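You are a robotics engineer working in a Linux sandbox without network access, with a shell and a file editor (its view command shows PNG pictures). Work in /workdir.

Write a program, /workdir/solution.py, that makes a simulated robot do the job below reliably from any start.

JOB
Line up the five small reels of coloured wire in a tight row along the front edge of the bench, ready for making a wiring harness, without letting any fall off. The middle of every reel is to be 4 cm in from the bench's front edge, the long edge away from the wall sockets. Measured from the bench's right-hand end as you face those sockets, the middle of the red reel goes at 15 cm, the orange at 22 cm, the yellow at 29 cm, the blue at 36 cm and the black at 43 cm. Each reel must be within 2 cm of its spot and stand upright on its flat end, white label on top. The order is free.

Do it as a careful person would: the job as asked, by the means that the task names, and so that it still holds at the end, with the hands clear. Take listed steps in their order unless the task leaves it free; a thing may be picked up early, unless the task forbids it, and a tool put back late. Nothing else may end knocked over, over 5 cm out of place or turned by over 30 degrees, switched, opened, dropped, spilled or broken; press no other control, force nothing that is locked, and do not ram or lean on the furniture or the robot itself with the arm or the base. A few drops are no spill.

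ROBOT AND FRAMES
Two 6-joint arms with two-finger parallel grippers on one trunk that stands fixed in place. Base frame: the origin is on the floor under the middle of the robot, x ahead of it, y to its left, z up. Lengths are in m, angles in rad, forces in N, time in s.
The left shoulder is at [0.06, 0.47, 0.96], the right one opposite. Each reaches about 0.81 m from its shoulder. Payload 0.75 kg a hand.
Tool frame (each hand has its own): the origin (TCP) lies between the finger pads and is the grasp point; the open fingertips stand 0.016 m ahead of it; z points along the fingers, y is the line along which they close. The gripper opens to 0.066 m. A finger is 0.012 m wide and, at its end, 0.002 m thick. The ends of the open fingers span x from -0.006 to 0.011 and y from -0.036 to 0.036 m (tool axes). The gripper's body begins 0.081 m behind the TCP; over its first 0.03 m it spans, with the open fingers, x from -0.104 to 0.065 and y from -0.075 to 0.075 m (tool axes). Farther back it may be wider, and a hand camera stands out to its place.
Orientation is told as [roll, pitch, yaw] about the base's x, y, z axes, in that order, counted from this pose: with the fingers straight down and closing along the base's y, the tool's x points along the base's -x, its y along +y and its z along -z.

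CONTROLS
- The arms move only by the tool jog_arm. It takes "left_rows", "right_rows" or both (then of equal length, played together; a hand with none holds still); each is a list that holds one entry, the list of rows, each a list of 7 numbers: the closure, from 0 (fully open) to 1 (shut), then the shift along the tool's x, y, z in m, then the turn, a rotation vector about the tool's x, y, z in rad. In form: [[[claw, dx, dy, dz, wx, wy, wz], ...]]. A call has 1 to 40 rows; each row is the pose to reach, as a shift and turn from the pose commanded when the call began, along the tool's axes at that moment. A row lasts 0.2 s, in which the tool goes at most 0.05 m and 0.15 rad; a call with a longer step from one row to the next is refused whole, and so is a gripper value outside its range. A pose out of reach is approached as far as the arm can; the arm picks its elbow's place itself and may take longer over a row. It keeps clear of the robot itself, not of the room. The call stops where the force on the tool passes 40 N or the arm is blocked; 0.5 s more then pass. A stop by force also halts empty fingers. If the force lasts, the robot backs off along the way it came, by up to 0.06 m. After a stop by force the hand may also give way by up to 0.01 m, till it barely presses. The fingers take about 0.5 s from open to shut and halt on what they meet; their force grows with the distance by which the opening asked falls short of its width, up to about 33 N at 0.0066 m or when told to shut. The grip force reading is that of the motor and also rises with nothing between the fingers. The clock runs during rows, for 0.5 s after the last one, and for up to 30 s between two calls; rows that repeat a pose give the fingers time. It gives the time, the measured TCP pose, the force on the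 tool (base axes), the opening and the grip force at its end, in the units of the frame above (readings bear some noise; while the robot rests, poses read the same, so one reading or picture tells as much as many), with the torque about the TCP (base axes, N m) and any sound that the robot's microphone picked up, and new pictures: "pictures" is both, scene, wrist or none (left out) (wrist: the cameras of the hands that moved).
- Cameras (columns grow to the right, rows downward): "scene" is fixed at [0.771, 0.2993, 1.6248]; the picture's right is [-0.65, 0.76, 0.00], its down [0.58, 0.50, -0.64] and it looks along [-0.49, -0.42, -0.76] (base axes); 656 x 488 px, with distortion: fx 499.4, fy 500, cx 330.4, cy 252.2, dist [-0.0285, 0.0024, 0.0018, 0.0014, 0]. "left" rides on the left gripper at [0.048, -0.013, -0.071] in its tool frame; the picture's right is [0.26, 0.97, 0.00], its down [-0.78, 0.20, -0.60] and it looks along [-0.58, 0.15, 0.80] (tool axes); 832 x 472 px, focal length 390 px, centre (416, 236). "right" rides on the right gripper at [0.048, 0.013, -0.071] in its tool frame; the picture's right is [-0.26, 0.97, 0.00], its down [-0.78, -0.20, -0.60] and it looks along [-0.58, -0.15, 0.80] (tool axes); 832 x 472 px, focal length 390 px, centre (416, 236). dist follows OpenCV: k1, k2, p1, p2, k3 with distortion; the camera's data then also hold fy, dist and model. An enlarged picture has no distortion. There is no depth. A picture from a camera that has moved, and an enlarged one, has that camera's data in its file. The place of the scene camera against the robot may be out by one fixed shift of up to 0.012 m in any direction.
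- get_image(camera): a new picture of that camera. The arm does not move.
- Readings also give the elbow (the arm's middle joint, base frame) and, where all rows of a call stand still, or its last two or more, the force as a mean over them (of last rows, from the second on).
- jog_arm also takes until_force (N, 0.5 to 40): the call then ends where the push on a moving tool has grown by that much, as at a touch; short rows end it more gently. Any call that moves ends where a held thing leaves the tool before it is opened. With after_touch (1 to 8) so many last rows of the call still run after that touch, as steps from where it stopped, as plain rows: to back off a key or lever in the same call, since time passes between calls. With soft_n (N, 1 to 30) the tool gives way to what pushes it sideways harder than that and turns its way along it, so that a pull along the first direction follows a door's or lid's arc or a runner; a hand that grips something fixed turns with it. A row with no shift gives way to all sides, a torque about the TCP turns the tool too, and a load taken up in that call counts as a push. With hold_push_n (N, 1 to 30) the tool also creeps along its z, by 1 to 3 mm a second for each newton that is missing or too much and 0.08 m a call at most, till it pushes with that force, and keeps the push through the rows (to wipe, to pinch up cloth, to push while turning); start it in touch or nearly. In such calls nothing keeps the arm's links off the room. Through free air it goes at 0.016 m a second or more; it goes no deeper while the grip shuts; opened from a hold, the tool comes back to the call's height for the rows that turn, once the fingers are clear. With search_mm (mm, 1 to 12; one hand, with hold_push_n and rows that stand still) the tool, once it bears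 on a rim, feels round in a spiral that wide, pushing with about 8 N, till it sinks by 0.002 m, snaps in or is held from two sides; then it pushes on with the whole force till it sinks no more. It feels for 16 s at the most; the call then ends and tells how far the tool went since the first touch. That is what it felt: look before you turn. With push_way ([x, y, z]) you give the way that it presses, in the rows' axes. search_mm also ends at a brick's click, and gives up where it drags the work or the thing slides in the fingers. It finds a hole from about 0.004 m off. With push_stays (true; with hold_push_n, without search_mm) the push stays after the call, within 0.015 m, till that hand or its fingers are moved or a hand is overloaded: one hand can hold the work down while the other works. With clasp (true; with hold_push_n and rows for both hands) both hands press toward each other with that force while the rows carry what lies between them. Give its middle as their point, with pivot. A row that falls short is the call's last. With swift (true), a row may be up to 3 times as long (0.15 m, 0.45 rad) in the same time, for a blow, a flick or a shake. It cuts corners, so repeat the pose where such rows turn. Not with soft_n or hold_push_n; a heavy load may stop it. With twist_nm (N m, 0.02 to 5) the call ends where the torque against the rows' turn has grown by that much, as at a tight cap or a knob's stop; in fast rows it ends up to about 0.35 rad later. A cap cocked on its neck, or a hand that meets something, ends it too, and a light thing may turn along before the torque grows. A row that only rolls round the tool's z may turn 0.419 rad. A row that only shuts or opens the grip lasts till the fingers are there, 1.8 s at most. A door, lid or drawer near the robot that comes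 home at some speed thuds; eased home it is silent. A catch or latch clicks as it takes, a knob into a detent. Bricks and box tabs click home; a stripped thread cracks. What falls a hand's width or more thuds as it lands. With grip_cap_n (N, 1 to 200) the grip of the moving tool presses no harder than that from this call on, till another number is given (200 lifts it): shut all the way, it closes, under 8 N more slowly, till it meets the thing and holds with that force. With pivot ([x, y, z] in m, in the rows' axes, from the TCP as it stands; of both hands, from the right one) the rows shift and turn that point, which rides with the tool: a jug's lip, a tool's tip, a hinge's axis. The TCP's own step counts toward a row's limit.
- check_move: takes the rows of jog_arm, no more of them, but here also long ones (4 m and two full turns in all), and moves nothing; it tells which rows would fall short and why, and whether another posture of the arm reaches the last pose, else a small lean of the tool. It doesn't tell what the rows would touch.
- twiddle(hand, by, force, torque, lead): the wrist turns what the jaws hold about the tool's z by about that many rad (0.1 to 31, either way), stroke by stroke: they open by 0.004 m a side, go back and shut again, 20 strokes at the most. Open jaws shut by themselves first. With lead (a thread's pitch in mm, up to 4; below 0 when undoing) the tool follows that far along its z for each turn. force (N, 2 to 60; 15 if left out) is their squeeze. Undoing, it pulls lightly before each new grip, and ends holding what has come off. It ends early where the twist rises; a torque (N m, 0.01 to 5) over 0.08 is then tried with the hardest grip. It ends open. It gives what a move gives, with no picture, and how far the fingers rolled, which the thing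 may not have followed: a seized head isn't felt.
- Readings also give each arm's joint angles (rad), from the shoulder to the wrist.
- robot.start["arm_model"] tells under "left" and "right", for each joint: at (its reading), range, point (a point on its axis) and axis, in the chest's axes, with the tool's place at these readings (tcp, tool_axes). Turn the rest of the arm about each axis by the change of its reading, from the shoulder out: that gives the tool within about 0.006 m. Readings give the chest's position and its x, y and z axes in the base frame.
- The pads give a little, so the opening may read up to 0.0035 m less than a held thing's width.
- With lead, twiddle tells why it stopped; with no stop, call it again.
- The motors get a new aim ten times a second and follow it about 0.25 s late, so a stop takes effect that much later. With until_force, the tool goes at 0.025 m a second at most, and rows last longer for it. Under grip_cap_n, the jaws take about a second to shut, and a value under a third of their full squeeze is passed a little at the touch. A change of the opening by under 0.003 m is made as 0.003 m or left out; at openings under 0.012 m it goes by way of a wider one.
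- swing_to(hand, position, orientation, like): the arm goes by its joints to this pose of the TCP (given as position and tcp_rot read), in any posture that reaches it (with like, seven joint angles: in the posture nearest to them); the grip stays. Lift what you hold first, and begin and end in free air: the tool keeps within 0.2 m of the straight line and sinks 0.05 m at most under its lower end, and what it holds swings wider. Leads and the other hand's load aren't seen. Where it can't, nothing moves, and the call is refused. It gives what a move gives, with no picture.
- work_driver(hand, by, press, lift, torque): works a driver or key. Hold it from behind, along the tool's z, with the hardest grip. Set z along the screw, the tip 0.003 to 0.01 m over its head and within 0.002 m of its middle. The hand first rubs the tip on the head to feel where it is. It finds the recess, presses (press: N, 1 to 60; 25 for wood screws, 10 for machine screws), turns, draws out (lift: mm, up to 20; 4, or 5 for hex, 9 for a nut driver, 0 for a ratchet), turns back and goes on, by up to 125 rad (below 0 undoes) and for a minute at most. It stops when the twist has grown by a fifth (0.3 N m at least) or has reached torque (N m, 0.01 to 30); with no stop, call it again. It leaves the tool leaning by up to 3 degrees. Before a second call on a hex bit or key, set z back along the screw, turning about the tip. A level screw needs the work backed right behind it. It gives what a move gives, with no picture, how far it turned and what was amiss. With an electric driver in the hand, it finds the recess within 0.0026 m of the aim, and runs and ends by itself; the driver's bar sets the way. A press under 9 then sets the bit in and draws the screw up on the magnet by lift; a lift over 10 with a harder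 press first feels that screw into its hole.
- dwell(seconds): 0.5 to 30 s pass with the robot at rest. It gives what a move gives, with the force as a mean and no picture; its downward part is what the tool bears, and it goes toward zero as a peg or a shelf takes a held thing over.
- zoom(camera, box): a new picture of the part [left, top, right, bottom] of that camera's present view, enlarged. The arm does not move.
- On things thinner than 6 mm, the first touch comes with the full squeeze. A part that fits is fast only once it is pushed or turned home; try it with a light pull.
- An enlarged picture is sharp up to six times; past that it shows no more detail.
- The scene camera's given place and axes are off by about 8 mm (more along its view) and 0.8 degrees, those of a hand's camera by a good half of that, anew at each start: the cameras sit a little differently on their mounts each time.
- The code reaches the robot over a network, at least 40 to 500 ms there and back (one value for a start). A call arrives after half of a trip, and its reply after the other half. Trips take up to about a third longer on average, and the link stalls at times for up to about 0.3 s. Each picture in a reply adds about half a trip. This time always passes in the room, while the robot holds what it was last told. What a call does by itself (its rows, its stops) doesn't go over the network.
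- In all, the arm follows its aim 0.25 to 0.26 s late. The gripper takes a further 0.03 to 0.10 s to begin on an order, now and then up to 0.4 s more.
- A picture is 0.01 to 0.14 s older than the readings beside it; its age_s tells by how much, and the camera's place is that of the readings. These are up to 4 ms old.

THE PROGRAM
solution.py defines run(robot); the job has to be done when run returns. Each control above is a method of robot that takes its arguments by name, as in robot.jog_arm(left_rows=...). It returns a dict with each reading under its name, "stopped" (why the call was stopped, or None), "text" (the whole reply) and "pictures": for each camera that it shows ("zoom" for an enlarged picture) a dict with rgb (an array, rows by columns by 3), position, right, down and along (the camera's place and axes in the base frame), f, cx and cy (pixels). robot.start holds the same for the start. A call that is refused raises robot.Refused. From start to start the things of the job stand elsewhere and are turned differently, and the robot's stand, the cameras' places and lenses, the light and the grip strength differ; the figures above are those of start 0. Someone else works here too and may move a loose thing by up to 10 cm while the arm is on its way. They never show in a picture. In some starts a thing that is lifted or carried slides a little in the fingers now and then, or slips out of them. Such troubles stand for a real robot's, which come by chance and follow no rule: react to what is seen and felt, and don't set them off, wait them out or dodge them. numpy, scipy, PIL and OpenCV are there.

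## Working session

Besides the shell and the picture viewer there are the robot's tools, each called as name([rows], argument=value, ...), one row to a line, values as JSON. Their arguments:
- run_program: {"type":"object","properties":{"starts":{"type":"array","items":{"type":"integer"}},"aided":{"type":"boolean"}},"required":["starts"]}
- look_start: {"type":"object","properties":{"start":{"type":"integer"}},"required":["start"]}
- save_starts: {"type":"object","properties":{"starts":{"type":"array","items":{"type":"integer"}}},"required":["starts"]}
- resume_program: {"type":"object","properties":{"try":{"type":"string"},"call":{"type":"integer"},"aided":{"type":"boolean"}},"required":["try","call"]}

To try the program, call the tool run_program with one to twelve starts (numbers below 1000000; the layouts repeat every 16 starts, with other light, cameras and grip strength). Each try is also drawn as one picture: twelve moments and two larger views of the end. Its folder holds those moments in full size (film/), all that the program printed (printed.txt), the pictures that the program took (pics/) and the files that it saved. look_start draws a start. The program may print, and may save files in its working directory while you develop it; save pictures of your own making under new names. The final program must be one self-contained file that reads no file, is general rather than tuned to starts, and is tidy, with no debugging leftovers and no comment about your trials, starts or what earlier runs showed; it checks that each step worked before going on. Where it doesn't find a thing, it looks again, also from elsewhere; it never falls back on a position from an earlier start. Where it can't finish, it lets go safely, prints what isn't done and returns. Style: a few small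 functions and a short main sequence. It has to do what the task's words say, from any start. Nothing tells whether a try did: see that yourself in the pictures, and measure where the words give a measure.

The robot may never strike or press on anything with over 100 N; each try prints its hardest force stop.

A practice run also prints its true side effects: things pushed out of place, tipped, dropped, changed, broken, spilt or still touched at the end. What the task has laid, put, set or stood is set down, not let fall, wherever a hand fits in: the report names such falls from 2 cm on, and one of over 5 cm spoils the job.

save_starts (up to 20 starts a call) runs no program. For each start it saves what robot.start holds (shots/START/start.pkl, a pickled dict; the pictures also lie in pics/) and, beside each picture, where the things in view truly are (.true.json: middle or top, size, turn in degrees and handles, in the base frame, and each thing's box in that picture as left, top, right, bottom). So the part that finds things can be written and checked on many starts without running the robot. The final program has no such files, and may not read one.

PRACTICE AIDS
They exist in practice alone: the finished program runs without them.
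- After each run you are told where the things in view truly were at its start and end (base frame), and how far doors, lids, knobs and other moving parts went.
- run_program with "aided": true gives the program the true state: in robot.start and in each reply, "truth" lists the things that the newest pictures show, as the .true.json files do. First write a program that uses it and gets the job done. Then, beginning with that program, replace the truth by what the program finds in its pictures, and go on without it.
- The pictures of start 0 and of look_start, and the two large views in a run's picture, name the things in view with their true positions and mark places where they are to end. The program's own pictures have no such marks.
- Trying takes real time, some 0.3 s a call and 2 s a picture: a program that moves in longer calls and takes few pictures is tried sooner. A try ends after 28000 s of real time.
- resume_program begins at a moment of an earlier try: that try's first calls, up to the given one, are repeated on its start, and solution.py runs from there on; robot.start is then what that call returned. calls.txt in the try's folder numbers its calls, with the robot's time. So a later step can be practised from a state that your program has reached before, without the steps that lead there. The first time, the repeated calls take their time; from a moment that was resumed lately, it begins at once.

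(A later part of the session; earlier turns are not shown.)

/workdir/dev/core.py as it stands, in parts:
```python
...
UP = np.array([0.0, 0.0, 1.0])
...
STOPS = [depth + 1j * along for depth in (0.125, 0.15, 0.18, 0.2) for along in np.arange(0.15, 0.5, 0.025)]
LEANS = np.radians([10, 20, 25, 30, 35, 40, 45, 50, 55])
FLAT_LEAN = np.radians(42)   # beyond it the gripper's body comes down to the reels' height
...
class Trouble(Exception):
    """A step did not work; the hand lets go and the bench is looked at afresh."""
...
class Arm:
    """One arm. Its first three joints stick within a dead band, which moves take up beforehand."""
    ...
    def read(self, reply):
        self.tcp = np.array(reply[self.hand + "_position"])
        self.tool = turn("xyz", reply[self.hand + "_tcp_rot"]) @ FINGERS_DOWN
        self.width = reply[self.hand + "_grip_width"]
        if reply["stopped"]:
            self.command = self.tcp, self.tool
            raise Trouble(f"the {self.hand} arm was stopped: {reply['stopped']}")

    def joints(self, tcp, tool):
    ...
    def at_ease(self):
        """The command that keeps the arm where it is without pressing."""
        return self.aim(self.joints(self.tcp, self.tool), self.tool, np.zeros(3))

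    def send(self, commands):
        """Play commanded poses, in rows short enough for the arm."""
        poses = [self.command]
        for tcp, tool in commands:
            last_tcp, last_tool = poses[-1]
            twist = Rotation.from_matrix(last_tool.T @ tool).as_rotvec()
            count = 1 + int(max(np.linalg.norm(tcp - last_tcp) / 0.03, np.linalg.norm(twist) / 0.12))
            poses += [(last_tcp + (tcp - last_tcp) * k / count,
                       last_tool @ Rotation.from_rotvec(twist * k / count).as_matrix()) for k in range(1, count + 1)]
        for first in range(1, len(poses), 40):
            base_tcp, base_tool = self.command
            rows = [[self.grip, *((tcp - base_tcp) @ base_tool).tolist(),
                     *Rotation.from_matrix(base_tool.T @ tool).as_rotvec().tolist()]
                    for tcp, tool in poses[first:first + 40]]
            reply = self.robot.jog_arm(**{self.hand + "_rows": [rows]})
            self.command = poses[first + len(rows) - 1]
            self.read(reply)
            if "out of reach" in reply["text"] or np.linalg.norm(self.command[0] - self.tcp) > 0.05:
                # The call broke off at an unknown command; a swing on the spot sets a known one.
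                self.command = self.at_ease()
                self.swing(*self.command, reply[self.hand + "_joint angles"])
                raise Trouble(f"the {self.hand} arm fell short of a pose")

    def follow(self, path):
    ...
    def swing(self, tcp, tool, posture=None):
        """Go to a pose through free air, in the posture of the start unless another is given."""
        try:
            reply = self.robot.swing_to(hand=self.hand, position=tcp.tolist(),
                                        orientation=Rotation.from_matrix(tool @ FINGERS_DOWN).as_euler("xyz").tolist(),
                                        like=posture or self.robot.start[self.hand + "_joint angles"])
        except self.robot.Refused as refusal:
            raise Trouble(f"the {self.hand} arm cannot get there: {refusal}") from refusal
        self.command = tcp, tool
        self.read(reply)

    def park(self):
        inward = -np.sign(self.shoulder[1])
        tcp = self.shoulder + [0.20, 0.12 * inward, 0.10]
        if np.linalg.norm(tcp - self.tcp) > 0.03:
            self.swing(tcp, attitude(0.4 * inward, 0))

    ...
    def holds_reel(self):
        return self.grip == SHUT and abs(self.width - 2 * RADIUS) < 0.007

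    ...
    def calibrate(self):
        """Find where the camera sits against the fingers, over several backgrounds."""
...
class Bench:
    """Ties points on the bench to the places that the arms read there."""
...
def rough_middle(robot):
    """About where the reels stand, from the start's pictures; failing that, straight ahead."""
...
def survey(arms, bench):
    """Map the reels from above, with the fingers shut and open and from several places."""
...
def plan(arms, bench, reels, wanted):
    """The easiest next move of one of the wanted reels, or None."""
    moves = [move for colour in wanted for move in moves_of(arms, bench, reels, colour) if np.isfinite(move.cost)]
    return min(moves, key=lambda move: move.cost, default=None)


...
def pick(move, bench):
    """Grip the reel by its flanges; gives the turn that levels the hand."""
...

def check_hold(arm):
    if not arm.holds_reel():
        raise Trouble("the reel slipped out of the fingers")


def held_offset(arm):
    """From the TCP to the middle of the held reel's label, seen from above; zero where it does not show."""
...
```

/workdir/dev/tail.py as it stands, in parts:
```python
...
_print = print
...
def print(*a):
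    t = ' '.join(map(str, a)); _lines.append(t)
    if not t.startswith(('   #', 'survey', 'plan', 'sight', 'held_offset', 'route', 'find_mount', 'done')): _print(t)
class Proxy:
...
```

```bash
cd /workdir; grep -n "^plan\|fell\|stopped\|not where" runs/013_start9/log.txt | cut -c1-170; echo; grep -n "^plan\|fell\|stopped\|not where" runs/013_start0/log.txt | cut -c1-170;  echo; sed -n 18,50p runs/013_start0/log.txt | cut -c1-200; echo; grep -n "^plan\|fell\|stopped\|not where" runs/013_start21/log.txt | cut -c1-170
```

```text
19:plan cost TEST 32.898546145043696 black right 55.0 [ 4.8414 10.4037]
58:plan cost 0.7 yellow right (153.4,141.1) -> (40.0,290.0) lean 10 yaws [29.7946 50.6181]
89:plan cost 0.7 blue left (130.7,570.6) -> (40.0,360.0) lean 10 yaws [-30.7928 -54.3159]
121:plan cost 0.7 red right (155.2,226.2) -> (40.0,150.0) lean 10 yaws [37.7946 38.9868]
130:the red reel is not where it was
160:plan cost 1.4 red right (61.3,200.8) -> (40.0,150.0) lean 20 yaws [42.2222 39.0842]
207:plan cost 6.6 orange left (160.6,459.9) -> (125.0,325.0) lean 30 yaws [-38.5311 -39.9392]
234:plan cost 1.8 orange right (126.6,324.3) -> (40.0,220.0) lean 20 yaws [36.7036 65.6559]
259:plan cost 18.0 black left (249.4,347.2) -> (40.0,430.0) lean 50 yaws [-41.3178 -99.7565]
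271:the left arm fell short of a pose
284:plan cost 18.4 black right (248.6,346.5) -> (200.0,275.0) lean 45 yaws [40.7145 68.7216]
299:the right arm fell short of a pose
311:plan cost 19.4 black left (251.5,345.2) -> (40.0,430.0) lean 45 yaws [-41.6445 -99.7302]
322:   #271 t433.7 jog_arm 3 left p[ 0.6015 -0.0073  0.8191] r[ 0.    -0.757 -0.723] F[ 9.5 -8.5  1. ] w0.0534 stopped in row 2 (left hand): the force on the tool passed 
323:the left arm was stopped: stopped in row 2 (left hand): the force on the tool passed its limit at 40 N (the readings are from after the stop); the commanded pose is n
336:plan cost 20.6 black right (254.8,345.7) -> (200.0,250.0) lean 50 yaws [40.2553 76.8779]
368:plan cost 2.3 black right (200.9,245.4) -> (40.0,430.0) lean 30 yaws [36.9232 58.8377]
392:plan None

15:plan cost TEST 38.164806978827855 black right 55.0 [ 5.2536 10.8987]
21:the black reel is not where it was
31:plan cost TEST 40.76359692941906 black right 55.0 [ 4.9325 10.5393]
37:the black reel is not where it was
47:plan cost TEST 47.032830606388075 black right 55.0 [ 4.9246 10.5232]
55:the black reel is not where it was
71:plan cost 0.7 blue left (130.4,570.5) -> (40.0,360.0) lean 10 yaws [-30.8127 -54.2983]
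103:plan cost 0.7 yellow right (153.7,148.0) -> (40.0,290.0) lean 10 yaws [30.7343 60.8209]
132:plan cost 1.4 red right (171.0,236.5) -> (40.0,150.0) lean 20 yaws [37.61   38.9963]
158:plan cost 4.0 black left (170.7,349.5) -> (40.0,430.0) lean 30 yaws [-45.2942 -49.4129]
185:plan cost 6.2 orange left (160.4,459.4) -> (125.0,375.0) lean 20 yaws [-38.3756 -36.6385]
216:plan cost 2.9 orange right (128.3,375.3) -> (40.0,220.0) lean 30 yaws [49.694  65.5981]
243:plan None

sight [ 0.5252 -0.006   0.8299] diff [ 2.8814 -2.5742 -0.7703] level [ 0.1605 -0.8534  0.    ]
   #14 t16.8 jog_arm 8 right p[ 0.4887 -0.0096  0.8478] r[ 0.    -0.944  0.086] F[-10.4 -14.5   5.2] w0.0661  
   #15 get_image {'camera': 'right'} [ 0.52  -0.113  0.815] [0.51  0.11  0.815] [ 0.503 -0.201  0.815] [0.48  0.22  0.815] [0.52  0.    0.815]
the black reel is not where it was
   #16 t18.2 jog_arm 3 right p[ 0.4889 -0.0094  0.8478] r[ 0.    -0.944  0.086] F[ -8.7 -13.9   4.6] w0.0661  
   #17 t20.4 jog_arm 8 right p[ 0.4595 -0.011   0.8747] r[-0.005 -0.937  0.094] F[11.  18.6 -7. ] w0.0661  
   #18 t21.9 jog_arm 5 right p[ 0.4273 -0.0149  0.9378] r[-0.002 -0.942  0.089] F[ 8.9 18.3 -4.6] w0.0661  
   #19 t23.8 swing_to  right p[ 0.2549 -0.1557  1.1489] r[-0.08  -0.131  0.255] F[ 0.3  1.8 -7.8] w0.0661  
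   #20 t25.3 jog_arm 3 right p[ 0.2541 -0.1568  1.1514] r[-0.075 -0.126  0.256] F[ 5.5 11.8  5.7] w0.0  
   #21 get_image {'camera': 'right'} [ 0.52  -0.113  0.815] [0.51  0.11  0.815] [ 0.503 -0.201  0.815] [0.48  0.22  0.815] [0.52  0.    0.815]
   #22 t28.0 jog_arm 3 right p[ 0.2536 -0.1565  1.1513] r[-0.073 -0.124  0.256] F[-0.8  0.4  0.6] w0.0661  
   #23 get_image {'camera': 'right'} [ 0.52  -0.113  0.815] [0.51  0.11  0.815] [ 0.503 -0.201  0.815] [0.48  0.22  0.815] [0.52  0.    0.815]
survey {'black': '(170.3,348.9)', 'blue': '(130.6,570.3)', 'orange': '(160.8,460.3)', 'red': '(170.5,235.8)', 'yellow': '(153.6,147.7)', 'top': np.float64(0.8309), 'yaw': np.float64(-0.62)}
plan cost TEST 40.76359692941906 black right 55.0 [ 4.9325 10.5393]
   #24 t30.1 swing_to  right p[ 0.4357 -0.016   0.9112] r[-0.002 -0.951  0.078] F[1.3 2.5 5.7] w0.0661  
   #25 get_image {'camera': 'right'} [ 0.52  -0.113  0.815] [0.51  0.11  0.815] [ 0.503 -0.201  0.815] [0.48  0.22  0.815] [0.52  0.    0.815]
sight [ 0.5253 -0.006   0.8299] diff [ 0.155  -0.2162 -0.9883] level [ 0.1283 -0.8661  0.    ]
   #26 t32.5 jog_arm 8 right p[ 0.4881 -0.0085  0.8478] r[ 0.009 -0.941  0.072] F[-10.6 -14.7   4.1] w0.0661  
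   #27 get_image {'camera': 'right'} [ 0.52  -0.113  0.815] [0.51  0.11  0.815] [ 0.503 -0.201  0.815] [0.48  0.22  0.815] [0.52  0.    0.815]
the black reel is not where it was
   #28 t33.8 jog_arm 3 right p[ 0.4884 -0.0082  0.8479] r[ 0.01  -0.941  0.072] F[ -9.6 -13.8   4.7] w0.0661  
   #29 t36.0 jog_arm 8 right p[ 0.4595 -0.0105  0.8751] r[ 0.003 -0.937  0.08 ] F[11.3 18.5 -7.8] w0.0661  
   #30 t37.5 jog_arm 5 right p[ 0.4268 -0.0126  0.937 ] r[ 0.009 -0.941  0.075] F[ 9.6 17.6 -4.6] w0.0661  
   #31 t39.4 swing_to  right p[ 0.2552 -0.1559  1.1493] r[-0.084 -0.131  0.255] F[ 0.7  1.4 -7. ] w0.0661  
   #32 t40.9 jog_arm 3 right p[ 0.2544 -0.1565  1.1515] r[-0.079 -0.127  0.262] F[ 0.2  3.2 -4.9] w0.0  
   #33 get_image {'camera': 'right'} [ 0.52  -0.113  0.815] [0.51  0.11  0.815] [ 0.503 -0.201  0.815] [0.48  0.22  0.815] [0.52  0.    0.815]
   #34 t43.2 jog_arm 3 right p[ 0.2545 -0.1566  1.1518] r[-0.078 -0.129  0.262] F[-0.3 -2.8 -2.8] w0.0658  
   #35 get_image {'camera': 'right'} [ 0.52  -0.113  0.815] [0.51  0.11  0.815] [ 0.503 -0.201  0.815] [0.48  0.22  0.815] [0.52  0.    0.815]
survey {'black': '(170.5,349.2)', 'blue': '(130.5,570.7)', 'orange': '(160.7,460.4)', 'red': '(170.6,236.1)', 'yellow': '(153.8,147.9)', 'top': np.float64(0.83), 'yaw': np.float64(-0.69)}
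plan cost TEST 47.032830606388075 black right 55.0 [ 4.9246 10.5232]
   #36 t45.3 swing_to  right p[ 0.4362 -0.0157  0.9095] r[-0.011 -0.951  0.084] F[-0.5  0.5  4.9] w0.0658  
   #37 get_image {'camera': 'right'} [ 0.52  -0.113  0.815] [0.51  0.11  0.815] [ 0.503 -0.201  0.815] [0.48  0.22  0.815] [0.52  0.    0.815]
sight [ 0.5254 -0.0059  0.8297] diff [-0.0523 -0.3047 -0.3313] level [ 0.1151 -0.876   0.    ]

19:plan cost TEST 13.655077349338733 black left 40.0 [-44.9639 -40.4324]
54:plan cost 0.7 blue left (130.7,571.9) -> (40.0,360.0) lean 10 yaws [-29.6653 -53.7129]
84:plan cost 0.7 yellow right (164.3,141.5) -> (40.0,288.0) lean 10 yaws [40.4366 51.2372]
114:plan cost 0.7 red right (152.1,226.4) -> (40.0,150.0) lean 10 yaws [38.6531 39.9219]
142:plan cost 7.1 orange left (161.0,459.6) -> (150.0,350.0) lean 30 yaws [-38.4181 -46.5569]
169:plan cost 2.9 orange right (149.3,350.7) -> (40.0,220.0) lean 30 yaws [47.3961 66.5284]
195:plan cost 16.5 black left (250.1,352.4) -> (40.0,430.0) lean 45 yaws [-40.5013 -99.4076]
227:plan None
```

```bash
cd /workdir; sed -n 259,335p runs/013_start9/log.txt | cut -c1-170; python3 - <<'E'
import pickle
t0,log=pickle.load(open('/workdir/runs/013_start9/log.pkl','rb'))
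for n,(nm,kw,r) in enumerate(log,1):
    for k in r:
        if 'reach' in k: print(n,r[k], r['left_joint angles'], r['right_joint angles'])
E
ls runs/013_start0/pics | head -20
```

```text
plan cost 18.0 black left (249.4,347.2) -> (40.0,430.0) lean 50 yaws [-41.3178 -99.7565]
   #221 t350.0 swing_to  right p[ 0.2612 -0.3485  1.0559] r[-0.007  0.021  0.4  ] F[8.4 6.1 6.4] w0.066  
   #222 t352.5 swing_to  left p[0.5332 0.0558 0.9096] r[-0.003 -0.847 -0.716] F[-13.8  14.4   1.6] w0.0659  
   #223 get_image {'camera': 'left'} [ 0.389 -0.199  0.815] [ 0.389 -0.131  0.815] [ 0.389 -0.06   0.815] [0.392 0.006 0.815] [ 0.598 -0.003  0.815]
sight [ 0.5981 -0.0079  0.8282] diff [-2.0946 -3.1825 -1.3769] level [-0.844  -1.0664  0.    ]
   #224 t355.4 jog_arm 8 left p[0.5715 0.0146 0.85  ] r[ 0.    -0.848 -0.723] F[-19.2  16.7   3. ] w0.0659  
   #225 get_image {'camera': 'left'} [ 0.389 -0.199  0.815] [ 0.389 -0.131  0.815] [ 0.389 -0.06   0.815] [0.392 0.006 0.815] [ 0.598 -0.003  0.815]
sight [ 0.5978 -0.0082  0.8285] diff [-0.2861 -0.2771  0.3632] level [-0.8744 -1.1097  0.    ]
   #226 t358.1 jog_arm 7 left p[ 0.5974 -0.0094  0.82  ] r[ 0.002 -0.848 -0.726] F[-24.7  21.2   4.7] w0.0659  
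   #227 t359.6 jog_arm 3 left p[ 0.5988 -0.0098  0.8212] r[-0.002 -0.854 -0.721] F[-8.1  7.9  3. ] w0.0533  
   #228 t361.7 jog_arm 6 left p[ 0.5978 -0.0086  0.8542] r[-0.004 -0.84  -0.719] F[ 0.3 -0.3 -9.3] w0.0533  
   #229 t362.7 swing_to  left p[ 0.5977 -0.0092  0.8551] r[-0.009 -0.841 -0.715] F[ 8.4 -7.7 -0.8] w0.0533  
the left arm fell short of a pose
   #230 t365.7 jog_arm 11 left p[ 0.5972 -0.0097  0.8204] r[-0.01  -0.841 -0.717] F[-1.5  1.1  8.4] w0.0533  
   #231 t366.7 jog_arm 1 left p[ 0.5974 -0.0097  0.8201] r[-0.007 -0.845 -0.721] F[ 20.7 -19.5  -1.4] w0.0533  
   #232 t369.1 jog_arm 3 left p[ 0.5977 -0.0093  0.8202] r[-0.003 -0.846 -0.724] F[ 7.4 -4.3  0.2] w0.066  
   #233 t371.4 jog_arm 8 left p[0.577  0.0105 0.8471] r[ 0.002 -0.836 -0.728] F[ 22.8 -19.3  -6.8] w0.066  
   #234 t373.2 jog_arm 5 left p[0.5559 0.0302 0.9152] r[ 0.002 -0.847 -0.726] F[ 18.9 -15.4  -4.4] w0.066  
   #235 t375.6 swing_to  left p[0.263  0.3476 1.0557] r[ 0.003  0.014 -0.407] F[11.1 -8.1  5.2] w0.066  
   #236 t377.4 swing_to  right p[ 0.2516 -0.1629  1.1599] r[-0.051 -0.164  0.26 ] F[ -5.3 -11.9 -13.1] w0.066  
   #237 t379.2 jog_arm 3 right p[ 0.2516 -0.1622  1.1602] r[-0.047 -0.166  0.258] F[0.6 1.3 3.8] w0.0  
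   #238 get_image {'camera': 'right'} [ 0.389 -0.199  0.815] [ 0.389 -0.131  0.815] [ 0.389 -0.06   0.815] [0.392 0.006 0.815] [ 0.597 -0.004  0.815]
   #239 t381.5 jog_arm 3 right p[ 0.2516 -0.1623  1.1607] r[-0.049 -0.166  0.258] F[-3.6 -8.1 -7.8] w0.066  
   #240 get_image {'camera': 'right'} [ 0.389 -0.199  0.815] [ 0.389 -0.131  0.815] [ 0.389 -0.06   0.815] [0.392 0.006 0.815] [ 0.597 -0.004  0.815]
survey {'blue': '(43.1,356.4)', 'yellow': '(39.7,290.7)', 'orange': '(40.4,218.6)', 'red': '(40.2,150.5)', 'black': '(248.6,346.5)', 'top': np.float64(0.8291), 'yaw': np.
plan cost 18.4 black right (248.6,346.5) -> (200.0,275.0) lean 45 yaws [40.7145 68.7216]
   #241 t384.8 swing_to  right p[ 0.5383 -0.0564  0.9214] r[-0.003 -0.764  0.716] F[-1.5  0.6  5.1] w0.066  
   #242 get_image {'camera': 'right'} [ 0.389 -0.199  0.815] [ 0.389 -0.131  0.815] [ 0.389 -0.06   0.815] [0.392 0.006 0.815] [ 0.597 -0.004  0.815]
sight [ 0.6023 -0.006   0.8297] diff [ 2.674  -0.4857  0.5961] level [-1.0987 -0.729   0.    ]
   #243 t387.8 jog_arm 8 right p[ 0.5791 -0.0263  0.8559] r[ 0.026 -0.782  0.695] F[-15.7 -12.6   4.5] w0.066  
   #244 t389.1 jog_arm 3 right p[ 0.5768 -0.0275  0.8515] r[ 0.031 -0.777  0.693] F[19.8 16.2 -6. ] w0.066  
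   #245 t390.5 jog_arm 3 right p[ 0.5792 -0.0263  0.8568] r[ 0.033 -0.787  0.689] F[ 6.9  6.2 -6.7] w0.066  
   #246 t392.0 jog_arm 3 right p[ 0.5783 -0.0272  0.8542] r[ 0.031 -0.785  0.691] F[19.9 16.  -5.5] w0.066  
   #247 get_image {'camera': 'right'} [ 0.389 -0.199  0.815] [ 0.389 -0.131  0.815] [ 0.389 -0.06   0.815] [0.392 0.006 0.815] [ 0.597 -0.004  0.815]
sight [ 0.6016 -0.0052  0.8301] diff [-0.6973  0.7662  0.418 ] level [-1.1598 -0.7958  0.    ]
   #248 t394.8 jog_arm 8 right p[ 0.6033 -0.0069  0.8216] r[ 0.035 -0.789  0.681] F[-20.7 -17.3   4. ] w0.066  
   #249 t396.5 jog_arm 3 right p[ 0.6031 -0.0055  0.822 ] r[ 0.036 -0.791  0.684] F[2.5 1.6 4.5] w0.0538  
   #250 t398.5 jog_arm 6 right p[ 0.6023 -0.0062  0.858 ] r[ 0.035 -0.784  0.686] F[-0.4 -1.8 -9.3] w0.0538  
   #251 t399.7 jog_arm 2 right p[ 0.6026 -0.0059  0.8601] r[ 0.037 -0.785  0.684] F[ 1.4  1.7 -8.6] w0.0538  
   #252 t400.7 swing_to  right p[ 0.6023 -0.0059  0.8608] r[ 0.037 -0.784  0.684] F[11.9 10.6  1.2] w0.0538  
the right arm fell short of a pose
   #253 t404.2 jog_arm 13 right p[ 0.603  -0.0046  0.8216] r[ 0.035 -0.792  0.689] F[6.2 5.  8.4] w0.0538  
   #254 t405.1 jog_arm 1 right p[ 0.6032 -0.0047  0.8216] r[ 0.035 -0.794  0.689] F[-10.7  -9.8  -0.3] w0.0538  
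   #255 t407.1 jog_arm 3 right p[ 0.6034 -0.0045  0.8217] r[ 0.035 -0.796  0.688] F[11.2  9.   0.4] w0.0658  
   #256 t409.6 jog_arm 8 right p[ 0.5828 -0.0226  0.8513] r[ 0.033 -0.787  0.689] F[19.8 16.6 -5.5] w0.0658  
   #257 t411.3 jog_arm 5 right p[ 0.5612 -0.0412  0.9192] r[ 0.033 -0.792  0.691] F[15.9 13.5 -4.5] w0.0658  
   #258 t413.9 swing_to  right p[ 0.2551 -0.1579  1.1497] r[-0.061 -0.152  0.262] F[ 5.2  5.2 -1.3] w0.0658  
   #259 t415.6 jog_arm 3 right p[ 0.2534 -0.1593  1.1509] r[-0.066 -0.154  0.262] F[ 6.8 10.6  6. ] w0.0  
   #260 get_image {'camera': 'right'} [ 0.389 -0.199  0.815] [ 0.389 -0.131  0.815] [ 0.389 -0.06   0.815] [0.392 0.006 0.815] [ 0.6   -0.005  0.815]
   #261 t418.9 jog_arm 3 right p[ 0.2532 -0.1593  1.151 ] r[-0.066 -0.154  0.262] F[2.1 2.  2.3] w0.0657  
   #262 get_image {'camera': 'right'} [ 0.389 -0.199  0.815] [ 0.389 -0.131  0.815] [ 0.389 -0.06   0.815] [0.392 0.006 0.815] [ 0.6   -0.005  0.815]
survey {'blue': '(43.0,356.3)', 'yellow': '(39.6,290.6)', 'orange': '(40.3,218.4)', 'red': '(40.0,150.3)', 'black': '(251.5,345.2)', 'top': np.float64(0.8295), 'yaw': np.
plan cost 19.4 black left (251.5,345.2) -> (40.0,430.0) lean 45 yaws [-41.6445 -99.7302]
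   #263 t421.3 swing_to  right p[ 0.2614 -0.3484  1.0559] r[-0.007  0.019  0.403] F[7.1 6.6 6.4] w0.0657  
   #264 t423.6 swing_to  left p[0.5392 0.0464 0.9163] r[-0.004 -0.754 -0.719] F[-16.2  14.8   0.8] w0.066  
   #265 get_image {'camera': 'left'} [ 0.389 -0.199  0.815] [ 0.389 -0.131  0.815] [ 0.389 -0.06   0.815] [0.392 0.006 0.815] [ 0.6   -0.005  0.815]
sight [ 0.6008 -0.0084  0.828 ] diff [ 0.7768  1.6715 -1.4378] level [-0.9871 -1.0007  0.    ]
   #266 t426.5 jog_arm 8 left p[0.5762 0.0115 0.8539] r[ 0.004 -0.758 -0.733] F[-22.   18.7   2.1] w0.066  
   #267 t427.9 jog_arm 3 left p[0.5766 0.0142 0.8514] r[ 0.007 -0.752 -0.731] F[ 22.3 -19.2  -5. ] w0.066  
   #268 get_image {'camera': 'left'} [ 0.389 -0.199  0.815] [ 0.389 -0.131  0.815] [ 0.389 -0.06   0.815] [0.392 0.006 0.815] [ 0.6   -0.005  0.815]
sight [ 0.6003 -0.009   0.8286] diff [-0.4805 -0.5799  0.5333] level [-1.0302 -1.0206  0.    ]
   #269 t430.8 jog_arm 8 left p[ 0.6    -0.0118  0.8222] r[ 0.    -0.758 -0.731] F[-28.1  24.8   3.2] w0.066  
   #270 t432.3 jog_arm 3 left p[ 0.6013 -0.0075  0.819 ] r[-0.004 -0.752 -0.721] F[ 28.9 -26.   -5.5] w0.066  
   #271 t433.7 jog_arm 3 left p[ 0.6015 -0.0073  0.8191] r[ 0.    -0.757 -0.723] F[ 9.5 -8.5  1. ] w0.0534 stopped in row 2 (left hand): the force on the tool passed its 
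the left arm was stopped: stopped in row 2 (left hand): the force on the tool passed its limit at 40 N (the readings are from after the stop); the commanded pose is now t
   #272 t435.1 jog_arm 3 left p[ 0.6023 -0.0082  0.8199] r[ 0.    -0.765 -0.722] F[0.3 0.1 3.4] w0.0534  
   #273 t436.2 jog_arm 2 left p[ 0.6024 -0.0083  0.8199] r[-0.002 -0.764 -0.719] F[-1.5  1.3 -8.5] w0.0534  
   #274 t437.8 jog_arm 3 left p[ 0.6026 -0.0084  0.8212] r[-0.004 -0.766 -0.719] F[ 5.9 -6.2 -7.8] w0.066  
   #275 t440.2 jog_arm 8 left p[0.587  0.0061 0.8716] r[-0.002 -0.792 -0.721] F[ 25.6 -22.3  -5.7] w0.066  
   #276 t442.0 jog_arm 5 left p[0.5658 0.0256 0.9559] r[ 0.002 -0.794 -0.721] F[ 14.6 -12.4  -3.8] w0.066  
   #277 t444.2 swing_to  left p[0.2631 0.3473 1.0552] r[ 0.004  0.014 -0.405] F[10.6 -7.2  6.5] w0.066  
   #278 t446.0 swing_to  right p[ 0.2511 -0.1638  1.1597] r[-0.052 -0.162  0.262] F[ -5.7 -11.4 -10.8] w0.0657  
   #279 t447.8 jog_arm 3 right p[ 0.2515 -0.1629  1.1602] r[-0.049 -0.166  0.262] F[ 1.2 -0.3  2.3] w0.0  
   #280 get_image {'camera': 'right'} [ 0.389 -0.199  0.815] [ 0.389 -0.131  0.815] [ 0.389 -0.06   0.815] [0.392 0.006 0.815] [ 0.604 -0.005  0.815]
   #281 t450.1 jog_arm 3 right p[ 0.2519 -0.1622  1.16  ] r[-0.047 -0.167  0.262] F[0.5 0.8 4.1] w0.0657  
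   #282 get_image {'camera': 'right'} [ 0.389 -0.199  0.815] [ 0.389 -0.131  0.815] [ 0.389 -0.06   0.815] [0.392 0.006 0.815] [ 0.604 -0.005  0.815]
survey {'blue': '(43.2,357.0)', 'yellow': '(39.8,291.3)', 'orange': '(40.5,219.1)', 'red': '(40.3,150.9)', 'black': '(254.8,345.7)', 'top': np.float64(0.8281), 'yaw': np.
000_left.json
000_left.png
000_right.json
000_right.png
000_scene.json
000_scene.png
002_left.json
002_left.png
006_right.json
006_right.png
010_right.json
010_right.png
013_right.json
013_right.png
015_right.json
015_right.png
017_right.json
017_right.png
025_right.json
025_right.png
```

View /workdir/runs/013_start0/pics/015_right.png

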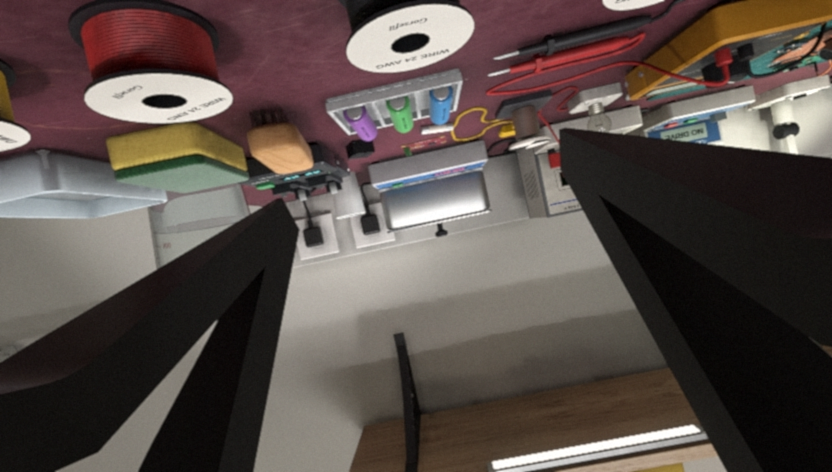

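View /workdir/runs/013_start0/pics/017_right.png

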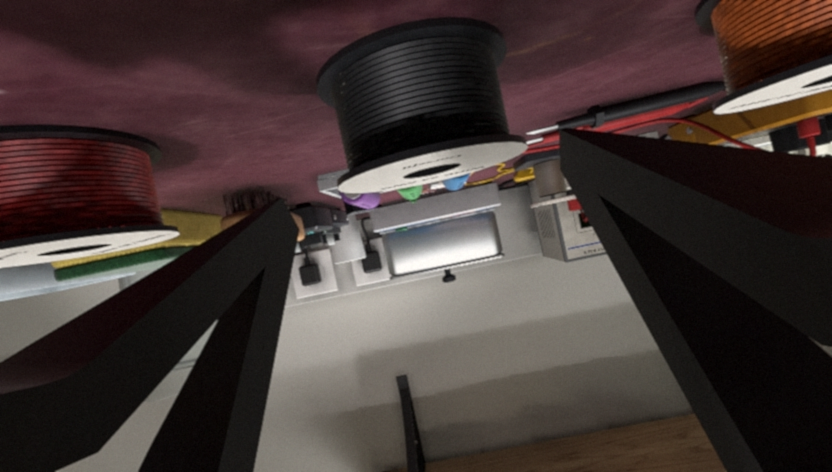

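```bash
cd /workdir; head -20 runs/013_start0/calls.txt | cut -c1-150; cat runs/013_start0/pics/017_right.json
```

```text
1 1.0 s swing_to
2 1.1 s get_image
3 2.7 s swing_to
4 5.2 s swing_to
5 5.3 s get_image
6 6.9 s swing_to
7 8.6 s swing_to
8 10.2 s jog_arm
9 10.2 s get_image
10 12.4 s jog_arm
11 12.4 s get_image
12 14.5 s swing_to
13 14.5 s get_image
14 16.8 s jog_arm
15 16.9 s get_image
16 18.2 s jog_arm
17 20.4 s jog_arm
18 21.9 s jog_arm
19 23.8 s swing_to
20 25.3 s jog_arm
{"position": [0.4038, -0.0042, 0.8506], "right": [0.0667, 0.9762, 0.2065], "down": [-0.0114, -0.2062, 0.9784], "along": [0.9977, -0.0677, -0.0027], "f": 389.5, "cx": 416.0, "cy": 236.0, "age_s": 0.028}
```

```bash
cd /workdir/dev; python3 - <<'E'
s=open('core.py').read()
def rep(a,b,n=1):
    global s
    assert s.count(a)==n,(a,s.count(a))
    s=s.replace(a,b)
rep("45, 50, 55])","45, 50])")
rep('''        if reply["stopped"]:
            self.command = self.tcp, self.tool
            raise Trouble(f"the {self.hand} arm was stopped: {reply['stopped']}")
''','')
rep('''            reply = self.robot.jog_arm(**{self.hand + "_rows": [rows]})
            self.command = poses[first + len(rows) - 1]
            self.read(reply)
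            if "out of reach" in reply["text"] or np.linalg.norm(self.command[0] - self.tcp) > 0.05:
                # The call broke off at an unknown command; a swing on the spot sets a known one.
                self.command = self.at_ease()
                self.swing(*self.command, reply[self.hand + "_joint angles"])
                raise Trouble(f"the {self.hand} arm fell short of a pose")
''','''            self.play(rows)
            self.command = poses[first + len(rows) - 1]
''')
rep('''    def send(self, commands):
''','''    def play(self, rows):
        """Play rows. Where they break off the command is unknown, so a swing on the spot sets it anew."""
        held = self.holds_reel()
        reply = self.robot.jog_arm(**{self.hand + "_rows": [rows]})
        self.read(reply)
        if held and not self.holds_reel():
            fault = "lost the reel"
        elif reply["stopped"] or "out of reach" in reply["text"]:
            fault = reply["stopped"] or "fell short of a pose"
        else:
            return
        self.command = self.at_ease()
        self.swing(*self.command, reply[self.hand + "_joint angles"])
        raise Trouble(f"the {self.hand} arm {fault}")

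    def send(self, commands):
''')
rep('''        self.command = tcp, tool
        self.read(reply)
''','''        self.read(reply)
        self.command = self.at_ease() if reply["stopped"] else (tcp, tool)
        if reply["stopped"]:
            raise Trouble(f"the {self.hand} arm was stopped: {reply['stopped']}")
''')
rep('''def check_hold(arm):
    if not arm.holds_reel():
        raise Trouble("the reel slipped out of the fingers")


''','')
rep("    check_hold(arm)\n","",3)
open('core.py','w').write(s)
E
cat > test_slip.py <<'E'

def run(robot):
    p = Proxy(robot)
    arms = {hand: Arm(p, hand) for hand in ("left", "right")}
    for arm in arms.values():
        arm.calibrate()
    bench = Bench(rough_middle(p))
    reels = survey(arms, bench)
    move = plan(arms, bench, reels, ["yellow"])
    arms["left"].park()
    level = pick(move, bench)
    arm = move.arm
    arm.move(arm.tcp + 0.02 * UP, arm.tool)
    for cap in (5, 2, 1):
        r = robot.jog_arm(right_rows=[[[1, 0, 0, 0, 0, 0, 0]] * 5], grip_cap_n=cap)
        _print(cap, r["stopped"], r["right_grip_width"], r["right_gripper_force"])
        r = robot.jog_arm(right_rows=[[[1, 0, 0, -0.06 * (k % 2), 0, 0, 0] for k in range(1, 13)]], swift=True)
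        _print(r["text"])
        if r["right_grip_width"] < 0.04: break
E
cat core.py tail.py test_slip.py > ../solution.py
```

```text
(no output)
```

run_program(starts=[0], aided=true)

```text
start 0: the program ran to its end; ended at 38 s after 26 calls; force stops 0; side effects: wire reel is still touched; picture: runs/014_start0/film.png
truly, at the start (base frame, m): wire reel middle [0.52, -0.113, 0.815], turned -74.0 degrees; electronics bench middle [0.773, 0.55, 0.4], turned -90.0 degrees; wire reel middle [0.51, 0.11, 0.815], turned -90.0 degrees; wire reel middle [0.503, -0.201, 0.815], turned -21.0 degrees; wire reel middle [0.48, 0.22, 0.815], turned -90.0 degrees; wire reel middle [0.52, 0.0, 0.815], turned -90.0 degrees; meter probe middle [0.622, 0.112, 0.805], turned -90.0 degrees; probe lead middle [0.622, 0.255, 0.815]; meter probe middle [0.652, 0.112, 0.805], turned -90.0 degrees; multimeter dial middle [0.677, 0.25, 0.839], turned to 0.0 degrees (shut 0.0, open 120.0); probe lead middle [0.693, 0.151, 0.809]; multimeter middle [0.689, 0.25, 0.82], turned -90.0 degrees; lithium cell middle [0.68, 0.02, 0.812], turned -90.0 degrees; lithium cell middle [0.68, -0.014, 0.812], turned -90.0 degrees
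truly, at the end (base frame, m): wire reel middle [0.52, -0.113, 0.815], turned -74.0 degrees; electronics bench middle [0.773, 0.55, 0.4], turned -90.0 degrees; wire reel middle [0.51, 0.11, 0.815], turned -90.0 degrees; wire reel middle [0.511, -0.197, 0.858], turned -21.0 degrees; wire reel middle [0.48, 0.22, 0.815], turned -90.0 degrees; wire reel middle [0.52, 0.0, 0.815], turned -90.0 degrees; sponge middle [0.665, -0.195, 0.816]; board brush middle [0.67, -0.115, 0.817], turned -10.0 degrees; water dish middle [0.668, -0.3, 0.816], turned -90.0 degrees; lithium cell middle [0.68, -0.048, 0.812], turned -90.0 degrees; lithium cell middle [0.68, -0.014, 0.812], turned -90.0 degrees; cell tray middle [0.68, -0.015, 0.805], turned -90.0 degrees; charge button middle [0.776, -0.18, 0.828], slid to -0.0 (shut 0.0, open 0.003); lithium cell middle [0.68, 0.02, 0.812], turned -90.0 degrees; second sprung contact middle [0.807, -0.172, 0.832], slid to -0.0 (shut 0.0, open 0.003); first sprung contact middle [0.807, -0.128, 0.832], slid to -0.0 (shut 0.0, open 0.003)
truly, parts that move: multimeter dial turns from 0 (shut) to 120 (open) degrees: 0 at the start, 0 to 0 on the way, 0 at the end; charge button slides from 0 (shut) to 3 (open) mm: -0 at the start, -0 to -0 on the way, -0 at the end; second sprung contact slides from 0 (shut) to 3 (open) mm: -0 at the start, -0 to -0 on the way, -0 at the end; first sprung contact slides from 0 (shut) to 3 (open) mm: -0 at the start, -0 to -0 on the way, -0 at the end
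5 None 0.0549 7.2
time: 28.9
left_position: [0.2607, 0.3497, 1.0552]
left_tcp_rot: [0.002, 0.023, -0.397]
left_force: [4.2, -2.2, -0.5]
left_wrist_torque: [-0.01, -0.04, 0.03]
left_grip_width: 0.0661
left_gripper_force: 0.0
left_joint angles: [0.539, -0.398, 0.0, 1.984, 0.0, 1.58, 0.141]
left_elbow: [0.0068, 0.501, 1.2599]
right_position: [0.5118, -0.1976, 0.869]
right_tcp_rot: [0.011, -0.213, 0.534]
right_force: [2.1, 0.4, 4.5]
right_wrist_torque: [-0.21, 0.32, 0.04]
right_grip_width: 0.0549
right_gripper_force: 7.3
right_joint angles: [0.539, 0.56, 0.0, 1.415, 0.012, 0.955, -0.003]
right_elbow: [0.24, -0.3622, 1.1818]
right joints allow a turn about the tool's z of: [2.967, -2.967]
chest position: [-0.0001, 0.0, 0.9599]
chest axes: [[1.0, 0.0, 0.0], [0.0, 1.0, 0.0], [0.0, 0.0, 1.0]]
2 None 0.0553 3.5
time: 33.4
left_position: [0.2606, 0.3498, 1.0554]
left_tcp_rot: [0.002, 0.023, -0.397]
left_force: [3.6, -1.4, 0.5]
left_wrist_torque: [0.0, -0.01, 0.02]
left_grip_width: 0.0661
left_gripper_force: 0.0
left_joint angles: [0.539, -0.398, 0.0, 1.984, 0.002, 1.58, 0.141]
left_elbow: [0.007, 0.5021, 1.2602]
right_position: [0.5111, -0.198, 0.8723]
right_tcp_rot: [0.011, -0.202, 0.534]
right_force: [-8.4, -4.9, 2.6]
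right_wrist_torque: [-0.23, 0.26, 0.03]
right_grip_width: 0.0553
right_gripper_force: 3.1
right_joint angles: [0.539, 0.559, 0.0, 1.405, 0.012, 0.977, -0.002]
right_elbow: [0.2401, -0.3619, 1.1831]
right joints allow a turn about the tool's z of: [2.967, -2.967]
chest position: [-0.0001, 0.0, 0.9599]
chest axes: [[1.0, 0.0, 0.0], [0.0, 1.0, 0.0], [0.0, 0.0, 1.0]]
1 None 0.0553 3.2
time: 38.0
left_position: [0.2605, 0.3498, 1.0555]
left_tcp_rot: [0.002, 0.021, -0.396]
left_force: [2.3, -1.4, 0.1]
left_wrist_torque: [-0.01, -0.03, 0.01]
left_grip_width: 0.0661
left_gripper_force: 0.1
left_joint angles: [0.539, -0.4, 0.0, 1.984, 0.002, 1.58, 0.141]
left_elbow: [0.007, 0.5021, 1.2602]
right_position: [0.5126, -0.1978, 0.8668]
right_tcp_rot: [0.012, -0.204, 0.534]
right_force: [-1.9, -1.1, 3.7]
right_wrist_torque: [-0.14, 0.3, -0.02]
right_grip_width: 0.0553
right_gripper_force: 2.9
right_joint angles: [0.538, 0.571, 0.0, 1.405, 0.014, 0.963, -0.005]
right_elbow: [0.2421, -0.3618, 1.1801]
right joints allow a turn about the tool's z of: [2.967, -2.967]
chest position: [-0.0001, 0.0, 0.9599]
chest axes: [[1.0, 0.0, 0.0], [0.0, 1.0, 0.0], [0.0, 0.0, 1.0]]
```

```bash
cd /workdir/dev; cat > test_fault.py <<'E'

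class Faulty:
    def __init__(self, robot):
        self._r, self.k, self.w = robot, 0, {"left": 0.066, "right": 0.066}
        self.start, self.Refused = robot.start, robot.Refused
    def __getattr__(self, name):
        return getattr(self._r, name)
    def jog_arm(self, **kw):
        (key, (rows,)), = kw.items()
        hand = key[:-5]
        if 0.04 < self.w[hand] < 0.06 and rows[-1][0] == 1 and len(rows) > 14 and self.k < 8:
            self.k += 1
            mode = self.k % 4
            cut = len(rows) // 2 if self.k < 5 else len(rows) - 3
            r = self._r.jog_arm(**{key: [rows[:cut]]})
            _print("INJECT", mode, cut, len(rows))
            if mode in (1, 2):
                self._r.jog_arm(**{key: [[[0, 0, 0, 0, 0, 0, 0]] * 2]})
                r = self._r.jog_arm(**{key: [[[0, 0, 0, -0.015 * (mode - 1), 0, 0, 0]] * 2 + [[1, 0, 0, -0.015 * (mode - 1), 0, 0, 0]] * 3]})
            if mode != 2:
                r["stopped"] = "stopped by test"
        else:
            r = self._r.jog_arm(**kw)
        self.w[hand] = r[hand + "_grip_width"]
        return r
_run2 = run
def run(robot):
    _run2(Faulty(robot))
E
cat core.py tail.py test_fault.py > ../solution.py
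```

```text
(no output)
```

run_program(starts=[0,3], aided=true)

```text
start 0: the program ran to its end; ended at 435 s after 299 calls; force stops 0; side effects: none; picture: runs/015_start0/film.png
truly, at the start (base frame, m): wire reel middle [0.52, -0.113, 0.815], turned -74.0 degrees; electronics bench middle [0.773, 0.55, 0.4], turned -90.0 degrees; wire reel middle [0.51, 0.11, 0.815], turned -90.0 degrees; wire reel middle [0.503, -0.201, 0.815], turned -21.0 degrees; wire reel middle [0.48, 0.22, 0.815], turned -90.0 degrees; wire reel middle [0.52, 0.0, 0.815], turned -90.0 degrees; meter probe middle [0.622, 0.112, 0.805], turned -90.0 degrees; probe lead middle [0.622, 0.255, 0.815]; meter probe middle [0.652, 0.112, 0.805], turned -90.0 degrees; multimeter dial middle [0.677, 0.25, 0.839], turned to 0.0 degrees (shut 0.0, open 120.0); probe lead middle [0.693, 0.151, 0.809]; multimeter middle [0.689, 0.25, 0.82], turned -90.0 degrees; lithium cell middle [0.68, 0.02, 0.812], turned -90.0 degrees; lithium cell middle [0.68, -0.014, 0.812], turned -90.0 degrees
truly, at the end (base frame, m): wire reel middle [0.39, -0.198, 0.815], turned -66.0 degrees; electronics bench middle [0.773, 0.55, 0.4], turned -90.0 degrees; wire reel middle [0.392, -0.128, 0.815], turned -70.0 degrees; wire reel middle [0.388, -0.059, 0.815], turned -10.0 degrees; wire reel middle [0.389, 0.011, 0.815], turned -112.0 degrees; wire reel middle [0.391, 0.081, 0.815], turned -68.0 degrees; probe lead middle [0.622, 0.255, 0.815]
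truly, parts that move: multimeter dial turns from 0 (shut) to 120 (open) degrees: 0 at the start, 0 to 0 on the way, 0 at the end; test motor disc turns from 0 (shut) to 360 (open) degrees: -0 at the start, -0 to -0 on the way, -0 at the end; charge button slides from 0 (shut) to 3 (open) mm: -0 at the start, -0 to -0 on the way, -0 at the end; second sprung contact slides from 0 (shut) to 3 (open) mm: -0 at the start, -0 to -0 on the way, -0 at the end; first sprung contact slides from 0 (shut) to 3 (open) mm: -0 at the start, -0 to -0 on the way, -0 at the end
INJECT 1 13 27
the left arm stopped by test
the yellow reel is not where it was
INJECT 2 15 30
INJECT 3 8 17
the right arm stopped by test
INJECT 0 8 16
the right arm stopped by test
INJECT 1 13 16
the left arm stopped by test
INJECT 2 27 30
INJECT 3 19 22
the right arm stopped by test
INJECT 0 21 24
the right arm stopped by test

start 3: the program ran to its end; ended at 402 s after 278 calls; force stops 1, the hardest at 40 N; side effects: none; picture: runs/015_start3/film.png
truly, at the start (base frame, m): wire reel middle [0.473, -0.096, 0.815], turned 23.0 degrees; electronics bench middle [0.723, 0.55, 0.4], turned -90.0 degrees; wire reel middle [0.46, 0.11, 0.815], turned -90.0 degrees; wire reel middle [0.475, -0.199, 0.815], turned 98.0 degrees; wire reel middle [0.43, 0.22, 0.815], turned -90.0 degrees; wire reel middle [0.47, 0.0, 0.815], turned -90.0 degrees; meter probe middle [0.572, 0.112, 0.805], turned -90.0 degrees; sponge middle [0.615, -0.195, 0.816]; probe lead middle [0.572, 0.255, 0.815]; water dish middle [0.618, -0.3, 0.816], turned -90.0 degrees; board brush middle [0.62, -0.115, 0.817], turned -10.0 degrees; meter probe middle [0.602, 0.112, 0.805], turned -90.0 degrees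; multimeter dial middle [0.627, 0.25, 0.839], turned to 0.0 degrees (shut 0.0, open 120.0); probe lead middle [0.643, 0.151, 0.809]; lithium cell middle [0.63, -0.048, 0.812], turned -90.0 degrees; multimeter middle [0.639, 0.25, 0.82], turned -90.0 degrees
truly, at the end (base frame, m): wire reel middle [0.338, -0.197, 0.815], turned 26.0 degrees; electronics bench middle [0.723, 0.55, 0.4], turned -90.0 degrees; wire reel middle [0.34, -0.124, 0.815], turned -109.0 degrees; wire reel middle [0.342, -0.062, 0.815], turned 124.0 degrees; wire reel middle [0.339, 0.01, 0.815], turned -110.0 degrees; wire reel middle [0.342, 0.078, 0.815], turned -98.0 degrees; probe lead middle [0.572, 0.255, 0.815]; multimeter dial middle [0.627, 0.25, 0.839], turned to 0.0 degrees (shut 0.0, open 120.0)
truly, parts that move: multimeter dial turns from 0 (shut) to 120 (open) degrees: 0 at the start, 0 to 0 on the way, 0 at the end; charge button slides from 0 (shut) to 3 (open) mm: -0 at the start, -0 to -0 on the way, -0 at the end; test motor disc turns from 0 (shut) to 360 (open) degrees: -0 at the start, -0 to -0 on the way, -0 at the end; first sprung contact slides from 0 (shut) to 3 (open) mm: -0 at the start, -0 to -0 on the way, -0 at the end; second sprung contact slides from 0 (shut) to 3 (open) mm: -0 at the start, -0 to -0 on the way, -0 at the end
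INJECT 1 13 27
the left arm stopped by test
INJECT 2 9 18
the right arm lost the reel
INJECT 3 15 31
the right arm stopped by test
INJECT 0 8 16
the left arm stopped by test
INJECT 1 14 17
the right arm stopped by test
INJECT 2 17 20
the left arm lost the reel
INJECT 3 29 32
the left arm stopped by test
```

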